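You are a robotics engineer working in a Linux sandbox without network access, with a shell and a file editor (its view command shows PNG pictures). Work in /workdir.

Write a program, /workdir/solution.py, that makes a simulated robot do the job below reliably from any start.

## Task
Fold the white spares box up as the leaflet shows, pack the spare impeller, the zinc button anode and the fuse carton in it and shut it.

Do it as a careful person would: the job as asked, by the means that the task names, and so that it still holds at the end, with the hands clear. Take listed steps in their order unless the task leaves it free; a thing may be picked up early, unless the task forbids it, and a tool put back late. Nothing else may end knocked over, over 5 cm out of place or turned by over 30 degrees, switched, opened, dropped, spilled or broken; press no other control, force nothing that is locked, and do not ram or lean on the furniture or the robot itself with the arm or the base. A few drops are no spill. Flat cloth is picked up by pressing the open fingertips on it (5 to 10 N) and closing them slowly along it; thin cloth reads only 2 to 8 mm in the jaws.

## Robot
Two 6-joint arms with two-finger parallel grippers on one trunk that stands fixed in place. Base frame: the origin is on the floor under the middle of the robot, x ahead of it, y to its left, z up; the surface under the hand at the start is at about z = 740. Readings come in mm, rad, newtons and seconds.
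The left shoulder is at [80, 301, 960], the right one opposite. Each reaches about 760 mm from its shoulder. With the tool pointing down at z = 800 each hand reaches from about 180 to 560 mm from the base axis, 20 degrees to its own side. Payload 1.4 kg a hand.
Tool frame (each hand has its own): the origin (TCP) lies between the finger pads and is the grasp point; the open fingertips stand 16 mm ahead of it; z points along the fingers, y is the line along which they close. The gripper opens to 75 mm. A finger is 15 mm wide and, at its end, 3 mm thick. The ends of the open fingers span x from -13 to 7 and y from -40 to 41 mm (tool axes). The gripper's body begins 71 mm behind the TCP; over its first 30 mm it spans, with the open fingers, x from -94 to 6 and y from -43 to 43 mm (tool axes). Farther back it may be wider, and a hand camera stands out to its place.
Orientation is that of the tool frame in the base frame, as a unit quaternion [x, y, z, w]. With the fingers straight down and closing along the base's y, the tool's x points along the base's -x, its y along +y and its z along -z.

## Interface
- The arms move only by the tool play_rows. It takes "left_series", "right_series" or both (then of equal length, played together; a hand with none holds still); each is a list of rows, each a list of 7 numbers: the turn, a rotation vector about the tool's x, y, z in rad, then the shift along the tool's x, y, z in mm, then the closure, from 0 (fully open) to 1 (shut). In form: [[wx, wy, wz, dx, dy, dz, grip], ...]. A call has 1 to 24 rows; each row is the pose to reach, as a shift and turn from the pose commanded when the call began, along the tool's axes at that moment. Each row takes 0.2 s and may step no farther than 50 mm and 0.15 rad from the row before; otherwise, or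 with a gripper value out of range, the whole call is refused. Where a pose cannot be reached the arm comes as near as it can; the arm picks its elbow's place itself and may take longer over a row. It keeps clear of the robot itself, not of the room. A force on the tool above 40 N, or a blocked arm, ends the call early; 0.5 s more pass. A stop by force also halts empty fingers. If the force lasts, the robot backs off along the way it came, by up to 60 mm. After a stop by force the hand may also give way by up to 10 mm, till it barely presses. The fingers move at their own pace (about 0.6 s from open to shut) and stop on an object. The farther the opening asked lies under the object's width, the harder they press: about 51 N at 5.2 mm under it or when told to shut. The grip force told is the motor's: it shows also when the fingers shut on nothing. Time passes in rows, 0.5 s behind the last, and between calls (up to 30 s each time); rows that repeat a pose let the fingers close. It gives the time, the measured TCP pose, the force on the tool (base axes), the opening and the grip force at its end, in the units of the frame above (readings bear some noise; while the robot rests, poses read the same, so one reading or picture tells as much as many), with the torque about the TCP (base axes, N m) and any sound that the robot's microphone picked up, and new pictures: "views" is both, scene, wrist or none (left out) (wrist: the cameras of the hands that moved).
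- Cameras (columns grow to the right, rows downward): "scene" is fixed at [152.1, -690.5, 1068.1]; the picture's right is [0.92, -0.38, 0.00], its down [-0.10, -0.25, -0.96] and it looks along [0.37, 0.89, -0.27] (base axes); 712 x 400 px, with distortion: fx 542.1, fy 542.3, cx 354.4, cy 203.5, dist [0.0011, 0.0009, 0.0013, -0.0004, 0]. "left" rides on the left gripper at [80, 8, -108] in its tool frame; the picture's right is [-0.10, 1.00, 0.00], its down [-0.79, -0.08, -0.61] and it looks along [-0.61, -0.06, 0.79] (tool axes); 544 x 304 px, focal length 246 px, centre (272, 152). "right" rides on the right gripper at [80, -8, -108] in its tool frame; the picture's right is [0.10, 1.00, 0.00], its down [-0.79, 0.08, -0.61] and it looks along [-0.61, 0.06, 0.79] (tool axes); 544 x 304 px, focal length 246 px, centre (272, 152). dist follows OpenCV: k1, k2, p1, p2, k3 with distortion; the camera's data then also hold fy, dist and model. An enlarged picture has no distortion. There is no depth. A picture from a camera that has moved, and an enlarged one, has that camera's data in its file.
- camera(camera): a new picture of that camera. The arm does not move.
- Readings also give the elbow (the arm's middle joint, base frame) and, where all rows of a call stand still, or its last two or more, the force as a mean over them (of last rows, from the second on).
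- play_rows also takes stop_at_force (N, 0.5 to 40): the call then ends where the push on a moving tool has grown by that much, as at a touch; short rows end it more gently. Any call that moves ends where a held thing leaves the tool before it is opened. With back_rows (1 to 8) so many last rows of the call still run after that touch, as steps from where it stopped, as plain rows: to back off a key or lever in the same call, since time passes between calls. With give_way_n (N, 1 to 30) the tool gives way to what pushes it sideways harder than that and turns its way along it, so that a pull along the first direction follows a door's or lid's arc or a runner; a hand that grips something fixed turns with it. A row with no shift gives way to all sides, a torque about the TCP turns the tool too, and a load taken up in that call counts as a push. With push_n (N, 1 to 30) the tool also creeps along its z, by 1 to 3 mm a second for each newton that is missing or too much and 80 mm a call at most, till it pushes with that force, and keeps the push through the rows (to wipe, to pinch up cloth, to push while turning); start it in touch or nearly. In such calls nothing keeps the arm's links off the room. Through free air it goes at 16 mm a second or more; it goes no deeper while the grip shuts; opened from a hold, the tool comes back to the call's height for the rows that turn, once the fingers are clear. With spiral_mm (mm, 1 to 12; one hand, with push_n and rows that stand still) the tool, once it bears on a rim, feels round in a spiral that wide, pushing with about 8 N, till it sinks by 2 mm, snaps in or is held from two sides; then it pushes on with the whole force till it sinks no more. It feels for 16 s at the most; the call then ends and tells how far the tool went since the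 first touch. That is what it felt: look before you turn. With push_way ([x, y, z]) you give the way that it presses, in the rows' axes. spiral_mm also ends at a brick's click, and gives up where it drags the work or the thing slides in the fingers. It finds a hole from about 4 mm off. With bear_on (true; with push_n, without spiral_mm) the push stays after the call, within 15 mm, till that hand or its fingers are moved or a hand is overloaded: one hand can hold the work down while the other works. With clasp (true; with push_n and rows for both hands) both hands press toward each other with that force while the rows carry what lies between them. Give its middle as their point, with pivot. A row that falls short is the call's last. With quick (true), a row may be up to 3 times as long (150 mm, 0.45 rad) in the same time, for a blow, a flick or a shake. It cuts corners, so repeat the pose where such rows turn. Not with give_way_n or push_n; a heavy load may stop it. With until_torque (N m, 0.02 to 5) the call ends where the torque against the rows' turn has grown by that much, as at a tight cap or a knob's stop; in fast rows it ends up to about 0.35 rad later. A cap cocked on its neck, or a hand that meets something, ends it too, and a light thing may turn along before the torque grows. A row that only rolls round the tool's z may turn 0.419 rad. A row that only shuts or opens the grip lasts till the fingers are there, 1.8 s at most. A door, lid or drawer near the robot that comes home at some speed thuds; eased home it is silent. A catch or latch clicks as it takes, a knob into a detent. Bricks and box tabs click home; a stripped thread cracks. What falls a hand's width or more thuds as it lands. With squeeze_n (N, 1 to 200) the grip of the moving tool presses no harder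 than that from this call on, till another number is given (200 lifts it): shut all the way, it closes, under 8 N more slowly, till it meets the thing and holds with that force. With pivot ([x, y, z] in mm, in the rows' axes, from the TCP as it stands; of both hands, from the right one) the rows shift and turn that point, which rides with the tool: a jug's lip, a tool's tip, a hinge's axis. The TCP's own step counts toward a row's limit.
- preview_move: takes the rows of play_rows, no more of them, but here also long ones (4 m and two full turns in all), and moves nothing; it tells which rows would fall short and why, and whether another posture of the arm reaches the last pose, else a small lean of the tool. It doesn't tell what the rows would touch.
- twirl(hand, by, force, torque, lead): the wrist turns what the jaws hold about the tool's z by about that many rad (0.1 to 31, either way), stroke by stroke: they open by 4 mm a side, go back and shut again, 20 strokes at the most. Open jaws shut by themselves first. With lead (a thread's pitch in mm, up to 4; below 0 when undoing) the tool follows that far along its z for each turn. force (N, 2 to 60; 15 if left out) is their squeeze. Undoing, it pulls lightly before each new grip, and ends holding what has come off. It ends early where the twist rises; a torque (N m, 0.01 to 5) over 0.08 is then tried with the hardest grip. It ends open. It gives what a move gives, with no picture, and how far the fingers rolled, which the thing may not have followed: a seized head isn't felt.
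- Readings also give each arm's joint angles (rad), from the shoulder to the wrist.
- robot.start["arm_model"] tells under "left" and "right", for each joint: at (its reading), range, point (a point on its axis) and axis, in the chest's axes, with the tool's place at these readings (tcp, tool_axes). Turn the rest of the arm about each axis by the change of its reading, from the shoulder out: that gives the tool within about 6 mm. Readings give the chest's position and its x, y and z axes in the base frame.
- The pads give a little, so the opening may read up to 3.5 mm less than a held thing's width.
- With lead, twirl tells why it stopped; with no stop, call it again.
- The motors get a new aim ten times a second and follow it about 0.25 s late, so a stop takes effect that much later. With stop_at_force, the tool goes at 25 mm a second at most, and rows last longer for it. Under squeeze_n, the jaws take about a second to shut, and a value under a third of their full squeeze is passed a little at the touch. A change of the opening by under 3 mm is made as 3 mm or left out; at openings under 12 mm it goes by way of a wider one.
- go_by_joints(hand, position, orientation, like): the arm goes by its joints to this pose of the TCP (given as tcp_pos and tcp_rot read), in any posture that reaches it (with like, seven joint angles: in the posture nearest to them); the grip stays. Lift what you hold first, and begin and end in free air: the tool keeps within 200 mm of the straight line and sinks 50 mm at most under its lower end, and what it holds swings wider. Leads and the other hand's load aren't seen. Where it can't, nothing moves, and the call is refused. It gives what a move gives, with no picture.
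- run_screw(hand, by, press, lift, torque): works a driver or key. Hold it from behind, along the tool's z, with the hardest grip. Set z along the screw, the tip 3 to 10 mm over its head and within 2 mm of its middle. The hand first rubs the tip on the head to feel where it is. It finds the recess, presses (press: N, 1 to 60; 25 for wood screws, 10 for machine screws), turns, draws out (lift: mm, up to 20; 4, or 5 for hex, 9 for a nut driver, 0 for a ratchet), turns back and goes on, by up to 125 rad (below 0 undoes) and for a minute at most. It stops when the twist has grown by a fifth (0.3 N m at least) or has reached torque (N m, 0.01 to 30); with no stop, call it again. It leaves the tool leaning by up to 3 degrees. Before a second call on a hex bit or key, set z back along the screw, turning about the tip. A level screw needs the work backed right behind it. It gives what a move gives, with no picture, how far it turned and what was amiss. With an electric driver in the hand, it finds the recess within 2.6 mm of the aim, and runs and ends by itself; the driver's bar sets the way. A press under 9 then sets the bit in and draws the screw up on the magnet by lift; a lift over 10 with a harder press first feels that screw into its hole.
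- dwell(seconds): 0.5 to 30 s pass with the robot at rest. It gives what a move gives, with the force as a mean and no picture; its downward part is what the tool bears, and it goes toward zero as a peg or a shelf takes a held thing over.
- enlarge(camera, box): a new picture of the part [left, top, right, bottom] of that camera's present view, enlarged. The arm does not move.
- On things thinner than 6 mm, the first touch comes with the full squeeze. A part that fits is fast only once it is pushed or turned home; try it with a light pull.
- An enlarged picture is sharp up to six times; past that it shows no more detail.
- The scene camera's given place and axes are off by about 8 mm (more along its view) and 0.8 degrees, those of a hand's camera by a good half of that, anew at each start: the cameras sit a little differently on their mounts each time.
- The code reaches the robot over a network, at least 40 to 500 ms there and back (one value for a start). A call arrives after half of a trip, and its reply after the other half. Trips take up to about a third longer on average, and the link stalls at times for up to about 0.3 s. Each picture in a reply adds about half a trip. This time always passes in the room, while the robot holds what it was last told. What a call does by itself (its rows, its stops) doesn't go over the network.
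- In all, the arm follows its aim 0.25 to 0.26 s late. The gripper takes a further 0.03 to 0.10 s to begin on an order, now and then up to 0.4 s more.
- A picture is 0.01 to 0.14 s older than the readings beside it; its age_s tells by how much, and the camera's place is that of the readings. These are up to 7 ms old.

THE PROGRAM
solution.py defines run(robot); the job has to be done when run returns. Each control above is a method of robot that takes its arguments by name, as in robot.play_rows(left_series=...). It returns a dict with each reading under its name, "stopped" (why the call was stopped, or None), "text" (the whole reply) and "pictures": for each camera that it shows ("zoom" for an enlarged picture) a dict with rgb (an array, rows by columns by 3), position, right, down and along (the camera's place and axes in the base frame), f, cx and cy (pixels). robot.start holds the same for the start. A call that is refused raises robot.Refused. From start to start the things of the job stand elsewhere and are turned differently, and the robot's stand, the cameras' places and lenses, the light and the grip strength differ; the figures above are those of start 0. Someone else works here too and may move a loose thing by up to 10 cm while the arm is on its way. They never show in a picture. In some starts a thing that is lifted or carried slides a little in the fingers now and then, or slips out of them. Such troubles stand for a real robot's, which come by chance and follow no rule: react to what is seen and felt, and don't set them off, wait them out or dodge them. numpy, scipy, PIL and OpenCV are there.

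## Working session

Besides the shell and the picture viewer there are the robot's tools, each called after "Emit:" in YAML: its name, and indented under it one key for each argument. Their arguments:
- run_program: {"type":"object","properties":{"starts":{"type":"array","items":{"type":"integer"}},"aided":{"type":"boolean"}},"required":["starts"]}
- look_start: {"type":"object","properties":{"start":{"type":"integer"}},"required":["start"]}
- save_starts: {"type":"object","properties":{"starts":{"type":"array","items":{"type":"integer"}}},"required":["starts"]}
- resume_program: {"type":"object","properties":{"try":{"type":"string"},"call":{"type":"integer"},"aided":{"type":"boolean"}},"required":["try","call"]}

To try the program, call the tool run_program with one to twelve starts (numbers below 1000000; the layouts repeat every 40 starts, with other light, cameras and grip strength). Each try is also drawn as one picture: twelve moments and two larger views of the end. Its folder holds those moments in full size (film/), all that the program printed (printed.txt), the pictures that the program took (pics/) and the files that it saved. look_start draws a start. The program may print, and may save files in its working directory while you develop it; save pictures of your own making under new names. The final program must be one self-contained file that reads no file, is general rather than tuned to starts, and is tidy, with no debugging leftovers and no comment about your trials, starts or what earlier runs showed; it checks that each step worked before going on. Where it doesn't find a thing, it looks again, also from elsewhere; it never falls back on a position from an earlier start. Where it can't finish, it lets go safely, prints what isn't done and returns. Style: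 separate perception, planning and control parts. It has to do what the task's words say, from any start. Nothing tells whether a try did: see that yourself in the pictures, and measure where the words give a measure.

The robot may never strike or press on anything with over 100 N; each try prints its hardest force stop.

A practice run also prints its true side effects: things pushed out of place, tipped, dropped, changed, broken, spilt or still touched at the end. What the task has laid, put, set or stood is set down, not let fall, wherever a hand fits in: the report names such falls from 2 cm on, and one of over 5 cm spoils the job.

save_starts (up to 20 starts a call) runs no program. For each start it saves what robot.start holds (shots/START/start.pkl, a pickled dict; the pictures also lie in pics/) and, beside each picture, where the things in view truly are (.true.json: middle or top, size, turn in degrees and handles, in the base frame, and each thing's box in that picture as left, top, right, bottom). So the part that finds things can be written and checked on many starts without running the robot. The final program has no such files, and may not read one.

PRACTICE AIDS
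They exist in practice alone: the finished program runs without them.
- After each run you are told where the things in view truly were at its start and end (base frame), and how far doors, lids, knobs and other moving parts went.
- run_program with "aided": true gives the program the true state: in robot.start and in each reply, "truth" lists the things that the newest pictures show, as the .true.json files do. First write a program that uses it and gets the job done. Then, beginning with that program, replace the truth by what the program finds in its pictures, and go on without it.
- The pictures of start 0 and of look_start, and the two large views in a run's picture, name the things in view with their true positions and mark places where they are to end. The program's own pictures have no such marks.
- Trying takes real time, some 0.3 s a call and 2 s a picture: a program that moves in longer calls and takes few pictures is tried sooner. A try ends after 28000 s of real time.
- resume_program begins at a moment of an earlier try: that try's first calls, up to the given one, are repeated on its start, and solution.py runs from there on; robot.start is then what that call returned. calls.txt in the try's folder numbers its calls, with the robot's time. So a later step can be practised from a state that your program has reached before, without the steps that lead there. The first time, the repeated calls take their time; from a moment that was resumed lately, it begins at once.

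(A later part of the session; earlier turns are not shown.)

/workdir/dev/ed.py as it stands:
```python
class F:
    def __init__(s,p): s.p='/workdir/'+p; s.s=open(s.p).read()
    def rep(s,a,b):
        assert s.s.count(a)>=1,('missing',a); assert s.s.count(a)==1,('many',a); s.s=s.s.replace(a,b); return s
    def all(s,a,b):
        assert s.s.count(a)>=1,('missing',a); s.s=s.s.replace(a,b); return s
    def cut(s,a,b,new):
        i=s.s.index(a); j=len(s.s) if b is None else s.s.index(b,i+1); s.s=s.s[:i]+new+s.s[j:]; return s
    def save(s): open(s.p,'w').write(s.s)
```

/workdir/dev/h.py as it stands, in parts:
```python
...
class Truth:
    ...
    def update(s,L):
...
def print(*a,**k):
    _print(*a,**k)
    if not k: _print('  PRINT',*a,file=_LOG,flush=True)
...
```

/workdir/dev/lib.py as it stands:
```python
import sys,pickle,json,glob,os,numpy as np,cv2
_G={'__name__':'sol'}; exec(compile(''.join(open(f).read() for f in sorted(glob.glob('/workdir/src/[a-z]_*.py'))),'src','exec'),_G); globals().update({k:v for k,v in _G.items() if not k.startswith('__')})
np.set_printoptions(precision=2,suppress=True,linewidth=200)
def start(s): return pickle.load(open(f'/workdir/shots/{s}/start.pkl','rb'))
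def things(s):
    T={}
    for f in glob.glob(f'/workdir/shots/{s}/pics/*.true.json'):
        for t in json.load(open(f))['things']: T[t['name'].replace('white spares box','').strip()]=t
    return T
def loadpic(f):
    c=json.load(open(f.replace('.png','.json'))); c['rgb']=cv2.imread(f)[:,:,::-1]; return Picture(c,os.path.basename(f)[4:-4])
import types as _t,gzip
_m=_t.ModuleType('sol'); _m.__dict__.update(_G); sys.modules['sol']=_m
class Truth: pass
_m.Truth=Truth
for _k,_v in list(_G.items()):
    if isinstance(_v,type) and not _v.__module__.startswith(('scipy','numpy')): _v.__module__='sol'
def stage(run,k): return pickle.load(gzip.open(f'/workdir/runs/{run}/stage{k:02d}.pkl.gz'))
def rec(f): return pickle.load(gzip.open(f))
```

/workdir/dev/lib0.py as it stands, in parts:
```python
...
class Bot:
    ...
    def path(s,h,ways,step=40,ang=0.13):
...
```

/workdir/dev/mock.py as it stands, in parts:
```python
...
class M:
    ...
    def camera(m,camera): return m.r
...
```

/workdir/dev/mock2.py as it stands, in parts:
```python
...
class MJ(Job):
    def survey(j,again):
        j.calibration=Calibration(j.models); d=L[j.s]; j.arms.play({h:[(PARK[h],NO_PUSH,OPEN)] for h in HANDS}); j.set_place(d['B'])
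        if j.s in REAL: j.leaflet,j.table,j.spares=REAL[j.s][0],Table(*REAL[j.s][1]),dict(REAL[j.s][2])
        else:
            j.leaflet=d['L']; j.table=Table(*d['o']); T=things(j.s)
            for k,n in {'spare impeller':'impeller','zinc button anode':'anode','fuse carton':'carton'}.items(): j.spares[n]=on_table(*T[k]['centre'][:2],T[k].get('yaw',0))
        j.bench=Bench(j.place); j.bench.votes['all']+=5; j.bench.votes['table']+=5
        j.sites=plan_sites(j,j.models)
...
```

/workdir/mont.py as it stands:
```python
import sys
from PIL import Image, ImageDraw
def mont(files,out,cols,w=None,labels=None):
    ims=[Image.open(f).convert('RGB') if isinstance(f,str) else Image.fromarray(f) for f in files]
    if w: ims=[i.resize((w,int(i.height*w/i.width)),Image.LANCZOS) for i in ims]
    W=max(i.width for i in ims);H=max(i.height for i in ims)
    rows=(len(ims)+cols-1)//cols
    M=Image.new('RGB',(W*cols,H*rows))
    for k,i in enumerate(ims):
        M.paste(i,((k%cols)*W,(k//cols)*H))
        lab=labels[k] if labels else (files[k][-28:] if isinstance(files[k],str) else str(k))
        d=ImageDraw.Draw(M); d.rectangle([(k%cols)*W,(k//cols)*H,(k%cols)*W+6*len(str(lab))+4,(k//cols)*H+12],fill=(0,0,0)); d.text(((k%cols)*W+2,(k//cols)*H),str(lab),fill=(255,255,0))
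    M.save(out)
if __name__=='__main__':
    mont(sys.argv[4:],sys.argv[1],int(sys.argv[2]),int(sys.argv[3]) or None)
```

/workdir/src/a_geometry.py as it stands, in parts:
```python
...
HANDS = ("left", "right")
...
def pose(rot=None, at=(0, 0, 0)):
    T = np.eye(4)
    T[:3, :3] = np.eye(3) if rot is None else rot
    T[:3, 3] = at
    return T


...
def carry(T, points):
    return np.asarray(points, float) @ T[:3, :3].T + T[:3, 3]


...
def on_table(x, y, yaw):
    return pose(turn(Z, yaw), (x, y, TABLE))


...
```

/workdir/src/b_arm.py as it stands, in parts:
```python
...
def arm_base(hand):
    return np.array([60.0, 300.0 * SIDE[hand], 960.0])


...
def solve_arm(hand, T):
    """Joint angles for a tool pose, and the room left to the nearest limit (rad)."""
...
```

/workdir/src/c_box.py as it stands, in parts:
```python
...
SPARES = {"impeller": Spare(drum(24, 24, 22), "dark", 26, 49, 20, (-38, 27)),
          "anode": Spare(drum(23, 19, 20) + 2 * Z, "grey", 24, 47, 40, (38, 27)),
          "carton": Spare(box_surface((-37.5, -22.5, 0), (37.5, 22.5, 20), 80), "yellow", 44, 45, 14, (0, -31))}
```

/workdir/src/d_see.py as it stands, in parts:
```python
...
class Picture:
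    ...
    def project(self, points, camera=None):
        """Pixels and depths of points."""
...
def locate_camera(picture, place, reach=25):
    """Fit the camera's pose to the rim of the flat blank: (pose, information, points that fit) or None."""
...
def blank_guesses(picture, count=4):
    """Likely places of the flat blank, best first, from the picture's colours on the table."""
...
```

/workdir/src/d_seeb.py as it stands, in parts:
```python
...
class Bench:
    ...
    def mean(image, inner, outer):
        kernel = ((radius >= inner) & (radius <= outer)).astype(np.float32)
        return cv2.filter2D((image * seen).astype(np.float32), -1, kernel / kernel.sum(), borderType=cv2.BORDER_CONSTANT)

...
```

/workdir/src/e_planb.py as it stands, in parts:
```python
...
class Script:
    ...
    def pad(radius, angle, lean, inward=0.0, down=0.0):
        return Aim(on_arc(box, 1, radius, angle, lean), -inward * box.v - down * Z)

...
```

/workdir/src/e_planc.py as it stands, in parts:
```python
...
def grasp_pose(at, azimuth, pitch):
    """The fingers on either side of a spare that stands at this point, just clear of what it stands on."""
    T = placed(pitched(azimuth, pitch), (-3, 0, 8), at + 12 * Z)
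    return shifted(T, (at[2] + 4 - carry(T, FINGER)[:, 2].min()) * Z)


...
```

```bash
cd /workdir && cat src/d_see.py; ls runs/086_start154/pics | head -30 | tr '\n' ' '
```

```text
# =============================================================================
# Perception
# =============================================================================

SEEN_TIPS = np.array([[6.0, -39.2, 15.0], [6.0, 39.2, 15.0]])


class Picture:
    """A picture and the pose of its camera (x right, y down, z along the view)."""

    def __init__(self, data, camera):
        self.camera, self.rgb = camera, np.ascontiguousarray(data["rgb"][..., :3])
        rot = Rotation.from_matrix(np.column_stack([data["right"], data["down"], data["along"]]))
        self.pose = pose(rot.as_matrix(), data["position"])
        self.focal = np.array([data["f"], data.get("fy", data["f"])], float)
        self.centre = np.array([data["cx"], data["cy"]], float)
        self.dist = np.array(data.get("dist", np.zeros(5)), float)
        self.size = np.array(self.rgb.shape[1::-1])
        self.joints = self.classes = None
        # Masks: where the robot is, and where for any reason the table cannot show.
        self.hidden = self.blind = np.zeros(self.rgb.shape[:2], np.uint8)

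    def project(self, points, camera=None):
        """Pixels and depths of points."""
        camera = self.pose if camera is None else camera
        d = (np.asarray(points, float) - camera[:3, 3]) @ camera[:3, :3]
        u = d[..., :2] / np.maximum(d[..., 2:], 1.0)
        if self.dist.any():
            k1, k2, p1, p2 = self.dist[:4]
            x, y = u[..., 0], u[..., 1]
            r = np.minimum(x * x + y * y, 2.0)
            k = 1 + k1 * r + k2 * r * r
            u = np.stack([x * k + 2 * p1 * x * y + p2 * (r + 2 * x * x),
                          y * k + p1 * (r + 2 * y * y) + 2 * p2 * x * y], -1)
        return u * self.focal + self.centre, d[..., 2]

    def shows(self, points, border=3):
        u, depth = self.project(points)
        return (depth > 20) & (u > border).all(-1) & (u < self.size - 1 - border).all(-1)

    def outline(self, points):
        """The outline in the picture of the convex body with these points, as far as it is before the camera."""
        u, depth = self.project(points)
        u = np.clip(u[depth > 15], -3000, 3000)
        return cv2.convexHull(u.astype(np.int32)) if len(u) > 2 else None

    def covered(self, hulls, grow):
        """The pixels in and near these bodies."""
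        mask = np.zeros_like(self.hidden)
        for outline in map(self.outline, hulls):
            if outline is not None:
                cv2.fillConvexPoly(mask, outline, 1)
        return cv2.dilate(mask, np.ones((2 * grow + 1,) * 2, np.uint8))

    def clear(self, points):
        """Which of the points are in the picture and not behind the robot."""
        return self.shows(points) & (sample(self.hidden, self.project(points)[0]) == 0)

    def on_level(self, pixels, z):
        """The points at height z that these pixels show."""
        u = (np.asarray(pixels, float) - self.centre) / self.focal
        rays = np.concatenate([u, np.ones_like(u[..., :1])], -1) @ self.pose[:3, :3].T
        return self.pose[:3, 3] + rays * (z - self.pose[2, 3]) / rays[..., 2:]


def sample(image, pixels):
    pixels = np.asarray(pixels, np.float32)
    flat = pixels.reshape(-1, pixels.shape[-2], 2)
    out = cv2.remap(image, flat[..., 0], flat[..., 1], cv2.INTER_LINEAR, borderMode=cv2.BORDER_REPLICATE)
    return out.reshape(pixels.shape[:-1] + image.shape[2:])


def brownness(rgb):
    g = cv2.GaussianBlur(rgb, (0, 0), 1).astype(np.float32)
    return (g[..., 0] - g[..., 2]) / (g.sum(-1) + 30)


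def whiteness(rgb):
    g = rgb.astype(np.float32)
    return 1.5 * g[..., 2] - 0.5 * g[..., 0]


def image_normals(picture, points, tangents, outward, camera=None):
    u = picture.project(points, camera)[0]
    t = picture.project(points + tangents, camera)[0] - u
    n = np.column_stack([t[:, 1], -t[:, 0]]) / (np.linalg.norm(t, axis=1)[:, None] + 1e-9)
    return u, n * np.sign(((picture.project(points + outward, camera)[0] - u) * n).sum(1))[:, None]


def peak(profiles, steps):
    """Place and height of each profile's highest point."""
    k = profiles[:, 1:-1].argmax(1) + 1
    a, b, c = (profiles[np.arange(len(k)), k + i] for i in (-1, 0, 1))
    return steps[k] + (steps[1] - steps[0]) * np.clip(0.5 * (a - c) / np.minimum(a - 2 * b + c, -1e-3), -1, 1), b


def locate_camera(picture, place, reach=25):
    """Fit the camera's pose to the rim of the flat blank: (pose, information, points that fit) or None."""
    points, normals = carry(place, BLANK_RIM[0]), BLANK_RIM[1] @ place[:3, :3].T
    white, brown = whiteness(picture.rgb), brownness(picture.rgb)
    prior = np.diag(0.3 / np.array([25.0] * 3 + [0.1] * 3) ** 2)
    camera = picture.pose
    for radius in [r for r in (40, 25, 14, 8, 4, 3, 2) if r <= reach]:
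        u, n = image_normals(picture, points, np.cross(normals, Z), normals, camera)
        steps = np.arange(-radius - 2, radius + 2.01, 0.5)
        levels = sample(white, u[:, None] + steps[:, None] * n[:, None])
        offset, drop = peak(levels[:, :-4] - levels[:, 4:], steps[2:-2])
        edge = u + offset[:, None] * n
        good = ((drop > 25) & (sample(brown, edge + 5 * n) > 0.06) & (picture.project(points, camera)[1] > 30)
                & (edge > 3).all(1) & (edge < picture.size - 4).all(1))
        if good.sum() < 30:
            return None
        for _ in range(4):
            def misfit(x):
                return ((picture.project(points[good], camera @ nudge(x))[0] - edge[good]) * n[good]).sum(1)
            r = misfit(np.zeros(6))
            J = np.column_stack([(misfit(1e-4 * e) - r) / 1e-4 for e in np.eye(6)])
            weight = 1 / (1 + (r / max(0.4, radius / 6)) ** 2)
            D = inverse(picture.pose) @ camera
            H = J.T @ (J * weight[:, None]) + prior
            camera = camera @ nudge(-np.linalg.solve(H, J.T @ (weight * r) + prior @ np.r_[D[:3, 3], spin_of(D[:3, :3])]))
    fitting = int((np.abs(r) < 1).sum())
    return (camera, H, fitting) if fitting >= max(60, 0.8 * len(r)) else None


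def blank_guesses(picture, count=4):
    """Likely places of the flat blank, best first, from the picture's colours on the table."""
    cell, low = 6.0, np.array([-150.0, -900.0])
    grid = np.stack(np.meshgrid(np.arange(220), np.arange(300), indexing="ij"), -1) * cell + low
    points = np.concatenate([grid, np.full(grid.shape[:2] + (1,), TABLE + CARD)], -1)
    u = picture.project(points)[0]
    brown, level = sample(brownness(picture.rgb), u), sample(picture.rgb.min(-1), u)
    seen = picture.shows(points)
    bench = seen & (brown > 0.08)
    white = seen & (brown < 0.05) & (level > (1.25 * np.median(level[bench]) if bench.any() else 90))
    offsets = np.stack(np.meshgrid(*[np.arange(-58, 59)] * 2, indexing="ij"), -1) * cell
    body = on_blank(offsets).astype(np.float32)
    ring = on_blank(offsets, 22).astype(np.float32) - body
    on_body = white - 3.0 * bench.astype(np.float32)
    on_ring = 2.5 * bench - 2.5 * white.astype(np.float32)
    within_reach, found = (np.abs(grid - (450, 0)) < (300, 500)).all(-1), []
    for yaw in range(0, 360, 5):
        M = cv2.getRotationMatrix2D((58, 58), yaw, 1)
        score = sum(cv2.filter2D(image.astype(np.float32), -1, cv2.warpAffine(kernel, M, (117, 117)),
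                                 borderType=cv2.BORDER_CONSTANT) for image, kernel in ((on_body, body), (on_ring, ring)))
        i = np.unravel_index(np.where(within_reach, score, -np.inf).argmax(), score.shape)
        found.append((float(score[i]), *grid[i], yaw))
    guesses = []
    for _, x, y, yaw in sorted(found, reverse=True):
        if all(abs(wrap(yaw - yaw_of(g))) > 12 for g in guesses):
            guesses.append(on_table(x, y, yaw))
    return guesses[:count]


def find_blank(*pictures):
    """The blank's place and the camera's corrected pose, from the picture that shows it best; or None."""
    fits = [(picture, guess, fit) for picture in pictures for guess in blank_guesses(picture) if (fit := locate_camera(picture, guess, 14))]
    if not fits:
        return None
    picture, guess, (camera, _, _) = max(fits, key=lambda found: found[2][2])

    def moved(x):
        return shifted(about(guess[:3, 3], spin([0, 0, x[2]])), [x[0], x[1], 0])

    def misfit(x):
        D = inverse(picture.pose) @ moved(x) @ camera
        return np.r_[D[:3, 3] / 8.0, spin_of(D[:3, :3]) / 0.009]

    M = moved(least_squares(misfit, np.zeros(3)).x)
    return (M @ guess, M @ camera) if gap(M @ camera, picture.pose)[1] < 10 else None


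def sight_blank(picture, place, reach):
    """The camera's pose in the blank's frame, and the information on it; or None."""
    fit = locate_camera(picture, place, reach)
    if fit is None and reach > 20:
        found = find_blank(picture)
        if found and abs(wrap(yaw_of(found[0]) - yaw_of(place))) < 20:
            nearer = copy.copy(picture)
            place, nearer.pose = found
            fit = locate_camera(nearer, place, 8)
    return fit and (inverse(place) @ fit[0], fit[1])


def find_fingertips(pictures, mount):
    """The pixels of the two open fingertips, which stay dark while the background changes."""
    brightest = np.max([p.rgb.max(-1) for p in pictures], 0).astype(np.float32)
    tips = []
    for u in pictures[0].project(SEEN_TIPS, mount)[0]:
        corner = u.astype(int) - (26, 24)
        patch = cv2.resize(brightest[corner[1]:corner[1] + 52, corner[0]:corner[0] + 52], None, fx=4, fy=4,
                           interpolation=cv2.INTER_CUBIC)
        dark = patch < 0.5 * (np.percentile(patch, 3) + np.percentile(patch, 80))
        labels = cv2.connectedComponents(dark.astype(np.uint8))[1]
        if not labels[-1].any():
            return None
        rows, columns = np.nonzero(labels == np.bincount(labels[-1])[1:].argmax() + 1)
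        if rows.min() == 0:
            return None
        end = rows < rows.min() + 10
        tips.append(corner + (np.array([columns[end].mean(), rows[end].mean()]) + 0.5) / 4 - 0.5)
    return pictures[0], np.array(tips)


000_left.json 000_left.png 000_right.json 000_right.png 000_scene.json 000_scene.png 004_scene.json 004_scene.png 007_left.json 007_left.png 009_left.json 009_left.png 012_left.json 012_left.png 014_left.json 014_left.png 017_left.json 017_left.png 021_left.json 021_left.png 023_left.json 023_left.png 026_left.json 026_left.png 028_left.json 028_left.png 031_left.json 031_left.png 033_left.json 033_left.png 
```

```bash
cd /workdir && python3 mont.py tmp.png 3 544 runs/086_start154/pics/{004_scene,007_left,009_left,012_left,014_left,000_right}.png && ls -la tmp.png
```

```text
-rw-r--r-- 1 agent agent 1346472 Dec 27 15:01 tmp.png
```

View /workdir/tmp.png

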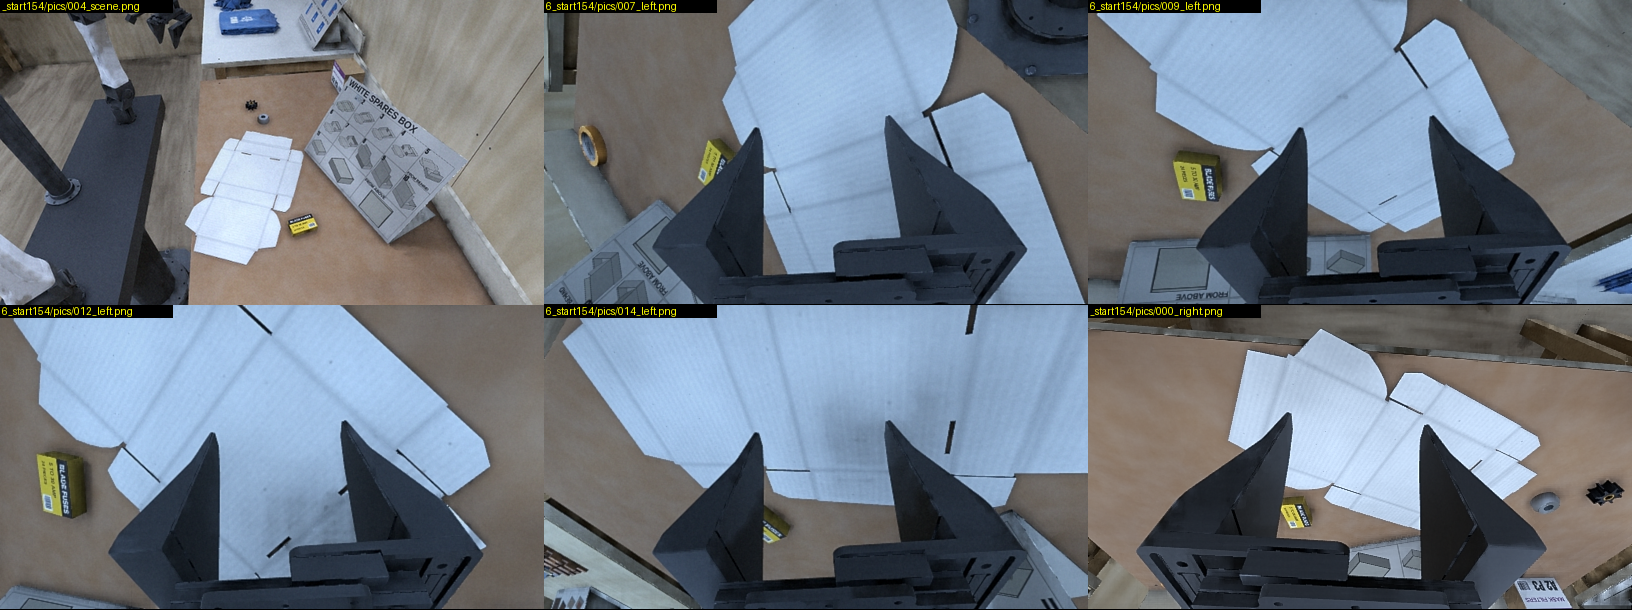

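```bash
cd /workdir && cat src/d_seeb.py; grep -n "brownness\|whiteness" src/*.py; cat > /tmp/t.py <<'EOF'
import sys; sys.path.insert(0,'/workdir/dev')
from lib import *
rows=[]
for d in sorted(glob.glob('/workdir/runs/0[6-8]*_start*')):
    for cam in ('left','right','scene'):
        fs=sorted(glob.glob(f'{d}/pics/0[0-6]?_{cam}.png'))[1:4]
        if not fs or not os.path.exists(f'{d}/pics/004_scene.png') and not os.path.exists(f'{d}/pics/003_scene.png') and not os.path.exists(f'{d}/pics/005_scene.png'): continue
        g=np.vstack([cv2.imread(f)[:,:,::-1].reshape(-1,3) for f in fs]).astype(float)
        lv=g.min(1); w=np.median(g[lv>=np.percentile(lv,95)],0); b=(g[:,0]-g[:,2])/(g.sum(1)+30)
        gb=g*w.mean()/w; bb=(gb[:,0]-gb[:,2])/(gb.sum(1)+30); m=bb>0.08
        rows.append((d[-12:],cam,*w,(w[0]-w[2])/(w.sum()+30),np.median(b[m]),np.median(bb[m])))
rows.sort(key=lambda r:r[5])
for r in rows[:8]+rows[-8:]: print(r[0],r[1],np.array(r[2:5]),np.round(r[5:],3))
print(len(rows),np.percentile([r[7] for r in rows],[0,5,50,95,100])*100,np.percentile([r[6] for r in rows],[0,5,50,95,100])*100)
EOF
python3 /tmp/t.py
```

```text
def log_colour(rgb):
    """For each pixel: red against green, green against blue, and brightness, all as logarithms."""
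    g = np.log(cv2.GaussianBlur(rgb, (0, 0), 0.8).astype(np.float32) + 4)
    return np.dstack([g[..., 0] - g[..., 1], g[..., 1] - g[..., 2], g.mean(-1)])


class Palette:
    """How one camera renders the white card and the table, learnt from pictures of the flat blank."""

    def __init__(self, pictures, place):
        rim, outward = BLANK_RIM
        around = rim + 22 * outward - CARD * Z

        def colour(points):
            points = carry(place, points)
            return np.median(np.vstack([sample(log_colour(p.rgb), p.project(points)[0])[p.clear(points)] for p in pictures]), 0)

        self.white, self.table = colour(rim - 15 * outward), colour(around[~on_blank(around, 12)])

    def classes(self, rgb):
        """Which pixels look like the table, neutral, dark, mid grey and yellow, and how much like table or cut card."""
        colour = log_colour(rgb)
        red, yellow = np.moveaxis((colour - self.white)[..., :2], -1, 0)
        warm = (red + yellow) / (self.table - self.white)[:2].sum()
        hue = cv2.GaussianBlur(yellow - red - warm * ((self.table - self.white) @ (-1, 1, 0)), (0, 0), 1.5)
        level = colour[..., 2] - self.table[2]
        neutral = (np.abs(warm) < 0.45) & (np.abs(hue) < 0.2)
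        streak = cv2.morphologyEx(warm.clip(0) - 0.7 * level, cv2.MORPH_TOPHAT, np.ones((7, 7), np.uint8))
        olive = 5 * (hue - 0.03).clip(0)  # shaded card takes on the tint of the walls
        brown = np.maximum((warm - olive - 0.25) / 0.45, (streak - 0.1) / 0.4).clip(0, 1).astype(np.float32)
        table = (warm > 0.55) & (warm < 1.6) & (np.abs(hue) < 0.06) & (level > -1.0)
        return {"brown": brown, "table": table, "bare": np.abs(hue) < 0.035, "neutral": neutral, "dark": (level < -0.5) & ~table,
                "grey": neutral & (level > -0.5), "yellow": (yellow > 0.45) & (hue > 0.3)}


class Bench:
    """A plan of the table, from the votes of many pictures."""

    CELL, LOW, SHAPE = 5.0, np.array([-200.0, -900.0]), (250, 360)

    def __init__(self, blank):
        self.blank = blank
        self.grid = np.stack(np.meshgrid(*map(np.arange, self.SHAPE), indexing="ij"), -1) * self.CELL + self.LOW
        self.points = np.concatenate([self.grid, np.full(self.SHAPE + (1,), TABLE)], -1)
        self.votes = {name: np.zeros(self.SHAPE, np.float32) for name in ("all", "table", "neutral")}

    def add(self, picture):
        rays = self.points - picture.pose[:3, 3]
        steep = -rays[..., 2] / np.linalg.norm(rays, axis=-1)
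        weight = picture.clear(self.points) * (steep > 0.2) * steep
        card = on_blank(carry(inverse(self.blank), self.points), 8)
        pixels = picture.project(self.points)[0]
        self.votes["all"] += weight * ~card
        for name, image in (("table", picture.classes["table"] & picture.classes["bare"]), ("neutral", picture.classes["neutral"])):
            self.votes[name] += weight * ~card * sample(image.astype(np.float32), pixels)

    def share(self, name):
        return self.votes[name] / (self.votes["all"] + 0.2)

    def leaflet(self):
        """The middle of the leaflet's foot, with x pointing to its back."""
        half = LEAFLET_SIZE[0] / 2
        x, y = np.meshgrid(*[np.arange(-50, 51) * self.CELL] * 2, indexing="ij")
        body = ((x > 0) & (x < 90) & (np.abs(y) < half)).astype(np.float32)
        around = ((x > -35) & (x < 25) & (np.abs(y) < half + 35)) * (1 - body)
        table, neutral = self.share("table"), self.share("neutral")
        found = []
        for yaw in range(-80, 81, 2):
            M = cv2.getRotationMatrix2D((50, 50), yaw, 1)
            score = sum(cv2.filter2D(image, -1, cv2.warpAffine(kernel.astype(np.float32), M, (101, 101)), borderType=cv2.BORDER_CONSTANT)
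                        for image, kernel in ((neutral - 3 * table, body), (2 * table - neutral, around)))
            score[np.hypot(*np.moveaxis(self.grid, -1, 0)) < 380] = -np.inf
            i = np.unravel_index(score.argmax(), score.shape)
            found.append((float(score[i]) / body.sum(), *self.grid[i], yaw))
        score, x, y, yaw = max(found)
        return on_table(x, y, yaw) if score > 0.5 else None

    def outline(self):
        """The rectangle that the table fills."""
        seen = self.votes["all"] / (self.votes["all"] + 0.2)
        evidence = self.share("table") + self.share("neutral") - 0.6 * seen
        away = np.linalg.norm(self.grid - self.blank[:2, 3], axis=-1)

        def limit(along, within, start):
            bins = np.clip((along[within] - start) / self.CELL + 1, 0, 200).astype(int)
            sums = np.cumsum(np.bincount(bins, evidence[within], 201))
            return sums.max(), start + self.CELL * sums.argmax()

        found = []
        for yaw in range(-60, 61, 2):
            x, y = np.moveaxis(self.grid @ turn(Z, yaw)[:2, :2], -1, 0)
            x0, y0 = self.blank[:2, 3] @ turn(Z, yaw)[:2, :2]
            score, near = limit(-x, away < 480, 60 - x0)
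            within = (x > 20 - near) & (x < 400 - near)
            found.append((score - 3 * abs(yaw), yaw, -near, -limit(-y, within, 250 - y0)[1], limit(y, within, 250 + y0)[1]))
        return Table(*max(found)[1:])


def closed(mask, size):
    """The mask with its gaps up to this size filled."""
    return cv2.morphologyEx(mask.astype(np.float32), cv2.MORPH_CLOSE, cv2.getStructuringElement(cv2.MORPH_ELLIPSE, (int(size) | 1,) * 2))


def spot_spares(picture, masked):
    """Where the spares seem to lie in a picture: {name: (score, place)}; masked pixels tell nothing."""
    cell, low = 4.0, np.array([-160.0, -850.0])
    grid = np.stack(np.meshgrid(np.arange(255), np.arange(425), indexing="ij"), -1) * cell + low
    points = np.concatenate([grid, np.full(grid.shape[:2] + (1,), TABLE + 12)], -1)
    rays = points - picture.pose[:3, 3]
    pixels = picture.project(points)[0]
    seen = picture.shows(points) & (sample(masked, pixels) == 0) & (-rays[..., 2] > 0.3 * np.linalg.norm(rays, axis=-1))
    radius = np.hypot(*np.meshgrid(*[np.arange(-18, 19) * cell] * 2))

    def mean(image, inner, outer):
        kernel = ((radius >= inner) & (radius <= outer)).astype(np.float32)
        return cv2.filter2D((image * seen).astype(np.float32), -1, kernel / kernel.sum(), borderType=cv2.BORDER_CONSTANT)

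    plan = {name: sample(image.astype(np.float32), pixels) for name, image in picture.classes.items()}
    other, found, plan["dark"] = 1 - plan["table"], {}, closed(plan["dark"] * seen, 5)
    far = np.min([np.linalg.norm(grid - arm_base(hand)[:2], axis=-1) for hand in HANDS], 0) > 700
    for name, (_, colour, *_) in SPARES.items():
        if name == "carton":
            score = np.minimum(2.5 * mean(plan[colour], 0, 30), mean(other, 0, 22)) - 2.5 * mean(other, 56, 70)
        else:
            score = mean(plan[colour], 0, 19) - 2.5 * mean(other, 42, 56)
        score -= 1.5 * np.maximum(0, 0.6 - mean(plan["table"], 44, 66)) + far
        i = np.unravel_index(score.argmax(), score.shape)
        if score[i] > 0.45:
            found[name] = float(score[i]), on_table(*grid[i], 0)
    return found


def fit_spare(picture, masked, name, place):
    """Fit a spare's hull to its blot on the table: (the part of the hull that the blot fills, place)."""
    hull, zoom = SPARES[name].hull, 2
    corners = picture.project(carry(place, drum(52 if name == "carton" else 36, 52 if name == "carton" else 36, 22)))[0]
    low, high = np.clip([corners.min(0), corners.max(0) + 1], 0, picture.size).astype(int)
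    window = np.s_[low[1]:high[1], low[0]:high[0]]
    blot = ~picture.classes["table"][window] & (masked[window] == 0) & (picture.covered([carry(place, 1.4 * drum(38, 38, 16))], 0)[window] > 0)
    blot = cv2.resize(blot.astype(np.float32), None, fx=zoom, fy=zoom)
    if name == "impeller":
        blot = closed(blot, 0.5 * (high - low).mean())
    blot = cv2.GaussianBlur(blot, (0, 0), 0.08 * (high - low).mean())

    def filled(x):
        pixels = (picture.project(carry(on_table(*x), hull))[0] - low + 0.5) * zoom - 0.5
        outline = cv2.convexHull(np.round(8 * pixels).astype(np.int32))
        shape = cv2.fillConvexPoly(np.zeros(blot.shape, np.uint8), outline, 255, cv2.LINE_AA, 3) / 255.0
        return float((blot * shape).sum() / max(shape.sum(), cv2.contourArea(outline) / 64))

    x = max((np.array([*place[:2, 3], yaw]) for yaw in (range(0, 180, 12) if name == "carton" else [0])), key=filled)
    moves = np.vstack([np.zeros(3)] + [s * e for e in np.diag([1, 1, 1.5])[:3 if name == "carton" else 2] for s in (1, -1)])
    for step in (4, 4, 2, 2, 2, 1, 1, 1, 1, 0.5, 0.5, 0.5):
        x = max(x + step * moves, key=filled)
    return filled(x), on_table(*x)

src/d_see.py:73:def brownness(rgb):
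src/d_see.py:78:def whiteness(rgb):
src/d_see.py:100:    white, brown = whiteness(picture.rgb), brownness(picture.rgb)
src/d_see.py:132:    brown, level = sample(brownness(picture.rgb), u), sample(picture.rgb.min(-1), u)
086_start154 left [167. 201. 238.] [-0.11  0.03  0.14]
077_start120 scene [203. 231. 252.] [-0.07  0.04  0.11]
086_start154 right [198. 219. 245.] [-0.07  0.07  0.14]
086_start147 right [200. 221. 247.] [-0.07  0.08  0.14]
077_start125 right [202. 224. 249.] [-0.07  0.08  0.14]
/073_start96 scene [178. 201. 217.] [-0.06  0.03  0.09]
077_start132 right [177. 199. 215.] [-0.06  0.09  0.14]
077_start120 left [188. 208. 228.] [-0.06  0.09  0.14]
077_start130 scene [216. 217. 217.] [-0.    0.14  0.14]
077_start124 scene [254. 255. 255.] [-0.    0.08  0.09]
086_start145 right [196. 199. 196.] [0.   0.15 0.15]
077_start122 left [185. 188. 184.] [0.   0.16 0.16]
077_start139 left [174. 171. 172.] [0.   0.17 0.17]
077_start139 right [154. 154. 152.] [0.   0.18 0.17]
/073_start88 right [188. 187. 184.] [0.01 0.16 0.15]
073_start101 right [171. 162. 164.] [0.01 0.16 0.15]
115 [ 8.5  10.26 14.38 17.07 17.6 ] [ 2.99  6.87 11.3  15.29 17.76]
```

```bash
cd /workdir && cat > /tmp/t.py <<'EOF'
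import sys; sys.path.insert(0,'/workdir/dev')
from lib import *
from lib import _G
old=dict(brownness=_G['brownness'],whiteness=_G['whiteness'])
def balanced(rgb):
    level=rgb.min(-1); white=np.median(rgb[level>=np.percentile(level,98)],0)+1.0
    return rgb*(white.mean()/white).astype(np.float32)
new=dict(brownness=lambda rgb:old['brownness'](balanced(rgb)),whiteness=lambda rgb:old['whiteness'](balanced(rgb)))
ds=sorted(glob.glob('/workdir/runs/0[78][3677]_start*'))[int(sys.argv[1])::2]
tot={}
for d in ds:
    fs=sorted(glob.glob(f'{d}/pics/00[2-7]_scene.png'))[:1]+sorted(glob.glob(f'{d}/pics/0[01]?_left.png'))[1:3]+sorted(glob.glob(f'{d}/pics/0[345]?_right.png'))[:2]
    if not fs: continue
    out=[]
    for f in fs:
        p=loadpic(f); r=[]
        for v in (old,new):
            _G.update(v); fits=[fit for g in blank_guesses(p) if (fit:=locate_camera(p,g,14))]
            r.append(max([x[2] for x in fits],default=0))
        out.append(f"{p.camera[0]}{r[0]}/{r[1]}"); t=tot.setdefault(p.camera=='scene',np.zeros(3)); t+=(1,r[0]>0,r[1]>0)
    if any((o[1:].split('/')[0]=='0')!=(o.split('/')[1]=='0') for o in out): print(d[-12:],*out,flush=True)
print(tot)
EOF
(timeout 550 python3 /tmp/t.py 0 > /tmp/m1.txt 2>&1 & timeout 550 python3 /tmp/t.py 1 > /tmp/m2.txt 2>&1; wait; cat /tmp/m1.txt /tmp/m2.txt)
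```

```text
086_start155 s165/177 l0/125 l108/168 r88/139 r118/119
{True: array([18., 17., 17.]), False: array([72., 68., 69.])}
077_start120 s0/185 l132/135 l165/179 r118/118 r102/124
086_start146 s0/110 l125/126 l187/187 r0/100 r100/102
086_start154 s287/343 l0/134 l0/211 r233/283
{True: array([18., 13., 15.]), False: array([71., 66., 69.])}
```

```bash
cd /workdir && cat > /tmp/e.py <<'EOF'
import sys; sys.path.insert(0,'dev')
from ed import F
F('src/d_see.py').rep('''def brownness(rgb):
    g = cv2.GaussianBlur(rgb, (0, 0), 1).astype(np.float32)
''','''def balanced(rgb):
    """The picture without its colour cast: what is brightest in it is taken to be white."""
    level = rgb.min(-1)
    white = np.median(rgb[level >= np.percentile(level, 98)], 0) + 1.0
    return rgb * (white.mean() / white).astype(np.float32)


def brownness(rgb):
    g = cv2.GaussianBlur(balanced(rgb), (0, 0), 1)
''').rep('''    g = rgb.astype(np.float32)
    return 1.5''','''    g = balanced(rgb)
    return 1.5''').save()
EOF
python3 /tmp/e.py; sed -n 110,170p src/c_box.py; sed -n 1,60p src/e_plan.py; cat > /tmp/t.py <<'EOF'
import sys; sys.path.insert(0,'/workdir/dev')
from lib import *
for s in range(40):
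    try: T=things(s)
    except Exception as e: continue
    print(s,*[f"{k.split()[-1][0]}{np.array(T[k]['centre'][:2]).round().astype(int)}:{min(np.linalg.norm(np.array(T[k]['centre'][:2])-arm_base(h)[:2]) for h in HANDS):.0f}".replace('[ ','[') for k in('spare impeller','zinc button anode','fuse carton') if k in T and min(np.linalg.norm(np.array(T[k]['centre'][:2])-arm_base(h)[:2]) for h in HANDS)>540],end=' | ')
print(); print(things(23).get('zinc button anode'))
for p in (0,10,20,30,41,50,60):
    r=max(r for r in range(300,800,2) if np.degrees(solve_arm('left',grasp_pose(np.array([80+r,301,740.]),180,p))[1])>2); print(p,r)
EOF
python3 /tmp/t.py; python3 mont.py tmp.png 3 544 runs/086_start153/pics/{419,423,435,438,446}_left.png
```

```text
    pieces = [(0, [(s * x, y, CARD) for x, y in ((36.5, -72), (69.5, -72), (69.5, -67.7), (36.5, -67.7))], Z, True) for s in (1, -1)]
    for k, panel in enumerate(PANELS.values()):
        outline = np.array([(*corner, 0) for corner in panel[3]])
        for a, b in zip(outline, np.roll(outline, -1, 0)):
            stops, normal = np.linspace(a, b, 2 + int(np.linalg.norm(b - a) / 13)), np.cross(unit(b - a), Z)
            pieces += [(k, [p, q, q + CARD * Z, p + CARD * Z], normal, not on_blank((p + q) / 2 + normal)) for p, q in zip(stops, stops[1:])]
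    return Edges(*map(np.array, zip(*pieces)))


Edges = collections.namedtuple("Edges", "panel corners normal cut")
BLANK_RIM, EDGES = make_blank_rim(), make_edges()


# =============================================================================
# Models of the other things
# =============================================================================

LEAFLET_SIZE, LEAFLET_LEAN = (420.0, 297.0), 30.0


def leaflet_distance(stand, points):
    """Distance from the wedge that the leaflet and its prop fill."""
    x, y, z = carry(inverse(stand), points).T
    width, length = LEAFLET_SIZE
    return np.max([z * sind(LEAFLET_LEAN) - x * cosd(LEAFLET_LEAN), np.abs(y) - width / 2 - 10,
                   z - length * cosd(LEAFLET_LEAN)], 0)


def leaflet_hull(stand):
    width, length = LEAFLET_SIZE
    sheet = box_surface((-8, -width / 2 - 10, 0), (0, width / 2 + 10, length + 10), 30) @ turn(Y, LEAFLET_LEAN).T
    return carry(stand, np.vstack([sheet, sheet * (1.2, 1, 0)]))


class Table:
    """The table's top: a rectangle with these limits along axes that are turned by yaw."""

    DEPTH = 640.0

    def __init__(self, yaw, near, right, left):
        self.place, self.low, self.high = on_table(0, 0, yaw), np.array([near, right]), np.array([near + self.DEPTH, left])
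        self.hull = carry(self.place, box_surface((*self.low, -1), (*self.high, 0), 40))

    def inset(self, points):
        return -box_distance(carry(inverse(self.place), points)[..., :2], self.low, self.high)


def drum(foot, top, height):
    return np.array([(r * cosd(a), r * sind(a), z) for r, z in ((foot, 0), (top, height)) for a in range(0, 360, 15)])


# hull: standing on the origin; width: what the jaws read on it; slot: its place (u, v) in the box.
Spare = collections.namedtuple("Spare", "hull colour radius width squeeze slot")
SPARES = {"impeller": Spare(drum(24, 24, 22), "dark", 26, 49, 20, (-38, 27)),
          "anode": Spare(drum(23, 19, 20) + 2 * Z, "grey", 24, 47, 40, (38, 27)),
          "carton": Spare(box_surface((-37.5, -22.5, 0), (37.5, 22.5, 20), 80), "yellow", 44, 45, 14, (0, -31))}


# =============================================================================
# Planning
# =============================================================================

BEAM = (np.array([-100.0, -440.0, 795.0]), np.array([165.0, 440.0, 860.0]))
SHOULDER = 80.0  # the radius of a ball that holds an arm's first joints
PARK = {hand: np.array([SIDE[hand] * 0.9, 0.0, 1.6, 1.4, 0.0, 0.0]) for hand in HANDS}


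def make_finger():
    points = []
    for z in (16, 12, 8, 3, -3, -10, -17, -24, -32, -40, -48, -58):
        far = np.interp(-z, [-16, 0, 21, 32, 41, 47], [-6, -19, -40, -56, -75, -95])
        thick = np.interp(-z, [-16, 10, 50], [3, 6, 22.5])
        points += [(x, y, z) for x in np.linspace(far, 6.5, int((6.5 - far) / 9) + 2) for y in (0, thick)]
    return np.array(points)


FINGER = make_finger()
PALM_PARTS = [box_surface((-95, -44, -100), (7, 44, -60), 14), box_surface((-76, -32, -190), (-12, 32, -100), 22),
              box_surface((66, -21, -129), (94, 21, -101), 14), box_surface((-12, -8, -135), (66, 8, -115), 16)]
PALM = np.vstack(PALM_PARTS)


def hand_points(width):
    """Points on the fingers and on the rest of the hand, in the tool's axes."""
    finger = FINGER + (0, width / 2, 0)
    return np.vstack([finger, finger * (1, -1, 1)]), PALM


# Balls that fill the arm: (link, distance along it, distance off it on the outside of the bend, radius).
ARM_BALLS = np.array([(0, 87, 0, 50), (0, 140, 0, 45), (0, 200, 0, 45), (0, 263, 0, 60), (1, 60, 20, 40), (1, 105, 26, 36), (1, 150, 26, 36),
                      (1, 200, 16, 42), (1, 254, 0, 51), (2, 35, -6, 41), (2, 75, 7, 38), (2, 72, 40, 36), (2, 72, 66, 37)])


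def arm_balls(hand, T):
    """Centres and radii of the balls that fill the arm behind the hand."""
    q = solve_arm(hand, T)[0]
    joints, link = arm_chain(hand, q)[0], ARM_BALLS[:, 0]
    along = np.diff(joints, axis=0) / np.array([[UPPER_ARM], [FOREARM], [WRIST]])
    off = np.cross(along, (-np.sin(q[0]), np.cos(q[0]), 0))
    return joints[link] + ARM_BALLS[:, 1:2] * along[link] + ARM_BALLS[:, 2:3] * off[link], ARM_BALLS[:, 3]


def robot_hulls(hands, camera):
    """Point sets whose hulls cover what a camera can see of the robot."""
    ball = box_surface((-1, -1, -1), (1, 1, 1), 1)
    ball /= np.linalg.norm(ball, axis=1)[:, None]
    hulls = [box_surface(*BEAM, 40)]
    for hand, (T, width) in hands.items():
        finger = FINGER + (0, width / 2, 0)
        parts = [part * (1, side, 1) for side in (1, -1) for part in (finger[finger[:, 2] >= -10], finger[finger[:, 2] <= -10])]
        parts.append(box_surface((-95, -width / 2 - 27, -80), (4, width / 2 + 27, -52), 14))
        hulls += [carry(T, part) for part in parts + PALM_PARTS[:1 if hand == camera else 4]]
        if hand != camera:
            balls = [arm_base(hand) - 100 * Z + 60 * ball] + [centre + (radius + 8) * ball for centre, radius in zip(*arm_balls(hand, T))]
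            hulls += [np.vstack(pair) for pair in zip(balls, balls[1:])]
    return hulls
0 a[557 515]:542 c[620 -159]:577 | 1 i[671 283]:611 | 2 | 3 a[648 288]:588 | 4 a[607 432]:563 | 5 | 6 | 7 | 8 | 9 | 10 | 11 | 12 | 13 a[629 386]:575 | 14 | 15 | 16 | 17 | 18 | 19 i[658 338]:599 | 20 | 21 i[639 418]:591 c[616 -345]:558 | 22 | 23 a[721 238]:664 | 24 i[529 576]:544 a[667 449]:625 c[597 -87]:578 | 25 | 26 i[646 432]:601 | 27 | 28 | 29 a[572 -13]:587 | 30 | 31 | 32 | 33 a[663 465]:625 | 34 c[597 -127]:564 | 35 | 36 | 37 i[611 333]:552 a[618 234]:562 | 38 | 39 | 
{'name': 'zinc button anode', 'centre': [721.0, 238.0, 750.0], 'size': [48.0, 48.0, 20.0], 'yaw': -2.0, 'tilt': 0, 'foot_top_z': [740.0, 760.0]}
0 470
10 512
20 556
30 600
41 644
50 676
60 704Traceback (most recent call last):
  File "/workdir/mont.py", line 15, in <module>
    mont(sys.argv[4:],sys.argv[1],int(sys.argv[2]),int(sys.argv[3]) or None)
    ~~~~^^^^^^^^^^^^^^^^^^^^^^^^^^^^^^^^^^^^^^^^^^^^^^^^^^^^^^^^^^^^^^^^^^^^
  File "/workdir/mont.py", line 4, in mont
    ims=[Image.open(f).convert('RGB') if isinstance(f,str) else Image.fromarray(f) for f in files]
         ~~~~~~~~~~^^^
    fp = builtins.open(filename, "rb")
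FileNotFoundError: [Errno 2] No such file or directory: 'runs/086_start153/pics/419_left.png'
```

```bash
cd /workdir && ls runs/086_start153/pics | tail -14 | tr '\n' ' '; ls runs/086_start153/spare* | tail -6 | tr '\n' ' '; grep -h -E "grasp (anode|impeller|carton)" -B1 runs/0{73,77,86}_*/log.txt | grep -v "^--" | paste - - | sed 's/  */ /g' | awk '{print}' | sed -E "s/spares [0-9]+ . //; s/grasp [a-z]+ [0-9]+ //" | awk -F"'" '{print}' | grep -E ", (20|30|41), '->'" | cut -c1-170
cat > /tmp/t.py <<'EOF'
import sys; sys.path.insert(0,'/workdir/dev')
from lib import *
ims=[]
for c in (419,423,435,438):
    d=rec(f'/workdir/runs/086_start153/spare{c:04d}.pkl.gz'); p=d['pic']; im=p.rgb.copy(); im=cv2.resize(im,None,fx=3,fy=3,interpolation=cv2.INTER_CUBIC)
    for at,col in((d['spares']['anode'],(255,0,0)),(on_table(*d['true']['anode'][0][:2],0),(0,255,0))):
        u=(p.project(carry(at,SPARES['anode'].hull))[0]+.5)*3; cv2.polylines(im,[cv2.convexHull(u.astype(np.int32))],True,col,1)
    c0=u.mean(0).astype(int); ims.append(np.pad(im,((200,200),(200,200),(0,0)))[c0[1]:c0[1]+400,c0[0]:c0[0]+400]); print(c,p.pose[:3,3],p.pose[:3,2])
cv2.imwrite('/workdir/tmp.png',np.hstack(ims)[:,:,::-1])
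EOF
python3 /tmp/t.py
```

```text
479_left.json 479_left.png 489_left.json 489_left.png 491_left.json 491_left.png 494_left.json 494_left.png 501_left.json 501_left.png 503_left.json 503_left.png 505_left.json 505_left.png runs/086_start153/spare0419.pkl.gz runs/086_start153/spare0423.pkl.gz runs/086_start153/spare0435.pkl.gz runs/086_start153/spare0438.pkl.gz runs/086_start153/spare0446.pkl.gz runs/086_start153/spare0448.pkl.gz  impeller(644,422,0.0) err[4.8 0.6]	 ('left', '(638,421,-168.1)', 30, '->', '(407,-101,84.1)', 48.2)
 anode(419,582,0.0) err[2.4 3.9]	 ('left', '(413,577,-142.1)', 41, '->', '(484,-101,90.2)', 47.1)
 carton(622,-342,159.8) err[3.7 0.2]	 ('right', '(617,-340,159.8)', 20, '->', '(439,-48,-179.7)', 44.5)
 impeller(480,402,0.0) err[ 6.2 -1. ]	 ('left', '(474,400,-166.3)', 20, '->', '(374,-121,83.7)', 47.9)
 anode(564,284,0.0) err[-4.7 -0.9]	 ('left', '(556,284,178.1)', 41, '->', '(450,-125,84.1)', 46.7)
 anode(560,288,0.0) err[-4.2 -0.3]	 ('left', '(552,288,178.4)', 41, '->', '(452,-126,83.9)', 46.7)
 carton(302,-504,141.0) err[ 0.9 -3.6]	 ('right', '(299,-499,129.0)', 20, '->', '(383,111,-173.8)', 46.4)
 anode(566,-14,0.0) err[-0.4 -0.3]	 ('right', '(561,-18,-150.4)', 30, '->', '(278,-534,107.5)', 46.6)
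 impeller(575,388,0.0) err[8.2 0.1]	 ('left', '(570,387,-170.1)', 20, '->', '(375,-115,84.3)', 46.9)
 anode(361,518,0.0) err[3.7 1.7]	 ('left', '(356,515,-144.1)', 30, '->', '(449,-122,83.0)', 46.9)
 impeller(667,286,0.0) err[2.1 0.8]	 ('left', '(660,286,178.8)', 30, '->', '(358,151,96.4)', 48.6)
 carton(302,-506,141.0) err[ 0.3 -9.2]	 ('right', '(299,-502,129.0)', 20, '->', '(358,130,-173.8)', 47.2)
 impeller(502,404,0.0) err[8. 0.7]	 ('left', '(497,403,-166.4)', 20, '->', '(361,-138,83.0)', 48.3)
 anode(399,517,0.0) err[1.5 1.5]	 ('left', '(393,513,-147.4)', 41, '->', '(434,-145,84.3)', 46.8)
 anode(531,350,0.0) err[ 1. -1.6]	 ('left', '(524,349,-173.7)', 41, '->', '(435,-145,84.2)', 47.1)
 carton(576,-470,177.0) err[0.9 0. ]	 ('right', '(570,-470,177.0)', 20, '->', '(396,-90,174.2)', 44.7)
 impeller(460,513,0.0) err[2.7 4.1]	 ('left', '(456,510,-152.0)', 20, '->', '(360,-142,84.7)', 45.5)
 anode(361,544,0.0) err[1.1 1.9]	 ('left', '(354,542,-165.6)', 41, '->', '(435,-147,83.3)', 46.6)
 impeller(322,526,0.0) err[4.8 3. ]	 ('left', '(318,522,-139.0)', 20, '->', '(360,-139,83.7)', 45.5)
 anode(458,518,0.0) err[-1.3 -0.3]	 ('left', '(451,514,-151.1)', 41, '->', '(437,-144,83.5)', 47.1)
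 impeller(545,396,0.0) err[8. 0.3]	 ('left', '(540,394,-168.5)', 20, '->', '(356,-137,83.9)', 46.2)
 anode(262,542,0.0) err[8.7 1.7]	 ('left', '(254,542,-177.7)', 41, '->', '(435,-142,83.7)', 46.2)
 anode(562,515,0.0) err[-3.7 1.1]	 ('left', '(557,513,-156.6)', 20, '->', '(402,181,101.7)', 46.8)
 carton(628,-162,24.0) err[ 1.5 -2.1]	 ('right', '(622,-165,-156.0)', 20, '->', '(376,110,-169.0)', 44.8)
 carton(498,-398,167.2) err[-0.8 0.9]	 ('right', '(493,-397,167.2)', 20, '->', '(401,75,-173.6)', 45.1)
 anode(626,380,0.0) err[-3.4 0.2]	 ('left', '(620,380,-172.0)', 30, '->', '(469,131,90.1)', 46.5)
 carton(419,-519,149.2) err[ 3.1 -0.2]	 ('right', '(414,-516,149.2)', 20, '->', '(400,88,-173.6)', 44.6)
 carton(502,-422,163.5) err[ 1. -3.]	 ('right', '(497,-420,163.5)', 20, '->', '(402,74,-173.5)', 44.9)
 anode(630,384,0.0) err[0.3 0.8]	 ('left', '(624,383,-171.7)', 30, '->', '(468,131,89.7)', 46.4)
 impeller(655,338,0.0) err[-1.2 -0.3]	 ('left', '(648,338,-176.2)', 30, '->', '(392,155,96.1)', 46.5)
 carton(500,-418,165.0) err[ 3. -0.1]	 ('right', '(495,-417,165.0)', 20, '->', '(427,92,-179.0)', 44.6)
 carton(602,-90,25.5) err[2.1 0. ]	 ('right', '(596,-93,-154.5)', 30, '->', '(534,-399,168.2)', 44.2)
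 impeller(536,580,0.0) err[3.2 6. ] anode(670,450,0.0) err[-1. 3.7]	 ('left', '(532,577,-149.8)', 20, '->', '(375,130,95.7)', 45.4)
 anode(670,446,0.0) err[-1.5 -0.3]	 ('left', '(662,444,-166.3)', 41, '->', '(452,124,-103.7)', 47.0)
 impeller(640,432,0.0) err[ 0.7 -1.2]	 ('left', '(634,431,-166.9)', 30, '->', '(359,149,95.8)', 45.4)
 carton(400,-445,156.8) err[-0.2 -3. ]	 ('right', '(395,-443,156.8)', 20, '->', '(412,91,-173.2)', 44.5)
 impeller(619,332,0.0) err[3.1 2.6] anode(621,232,0.0) err[-1.3 1.6]	 ('left', '(613,331,-176.7)', 20, '->', '(358,149,96.3)', 46.0)
 anode(622,231,0.0) err[0.2 1.1]	 ('left', '(617,232,173.3)', 20, '->', '(436,157,96.8)', 47.0)
419 [451.1  425.42 922.  ] [ 0.82  0.16 -0.55]
423 [487.58 429.55 835.51] [ 0.96  0.2  -0.19]
435 [447.51 429.71 918.92] [ 0.84  0.16 -0.52]
438 [506.6  436.49 836.43] [ 0.96  0.2  -0.2 ]
```

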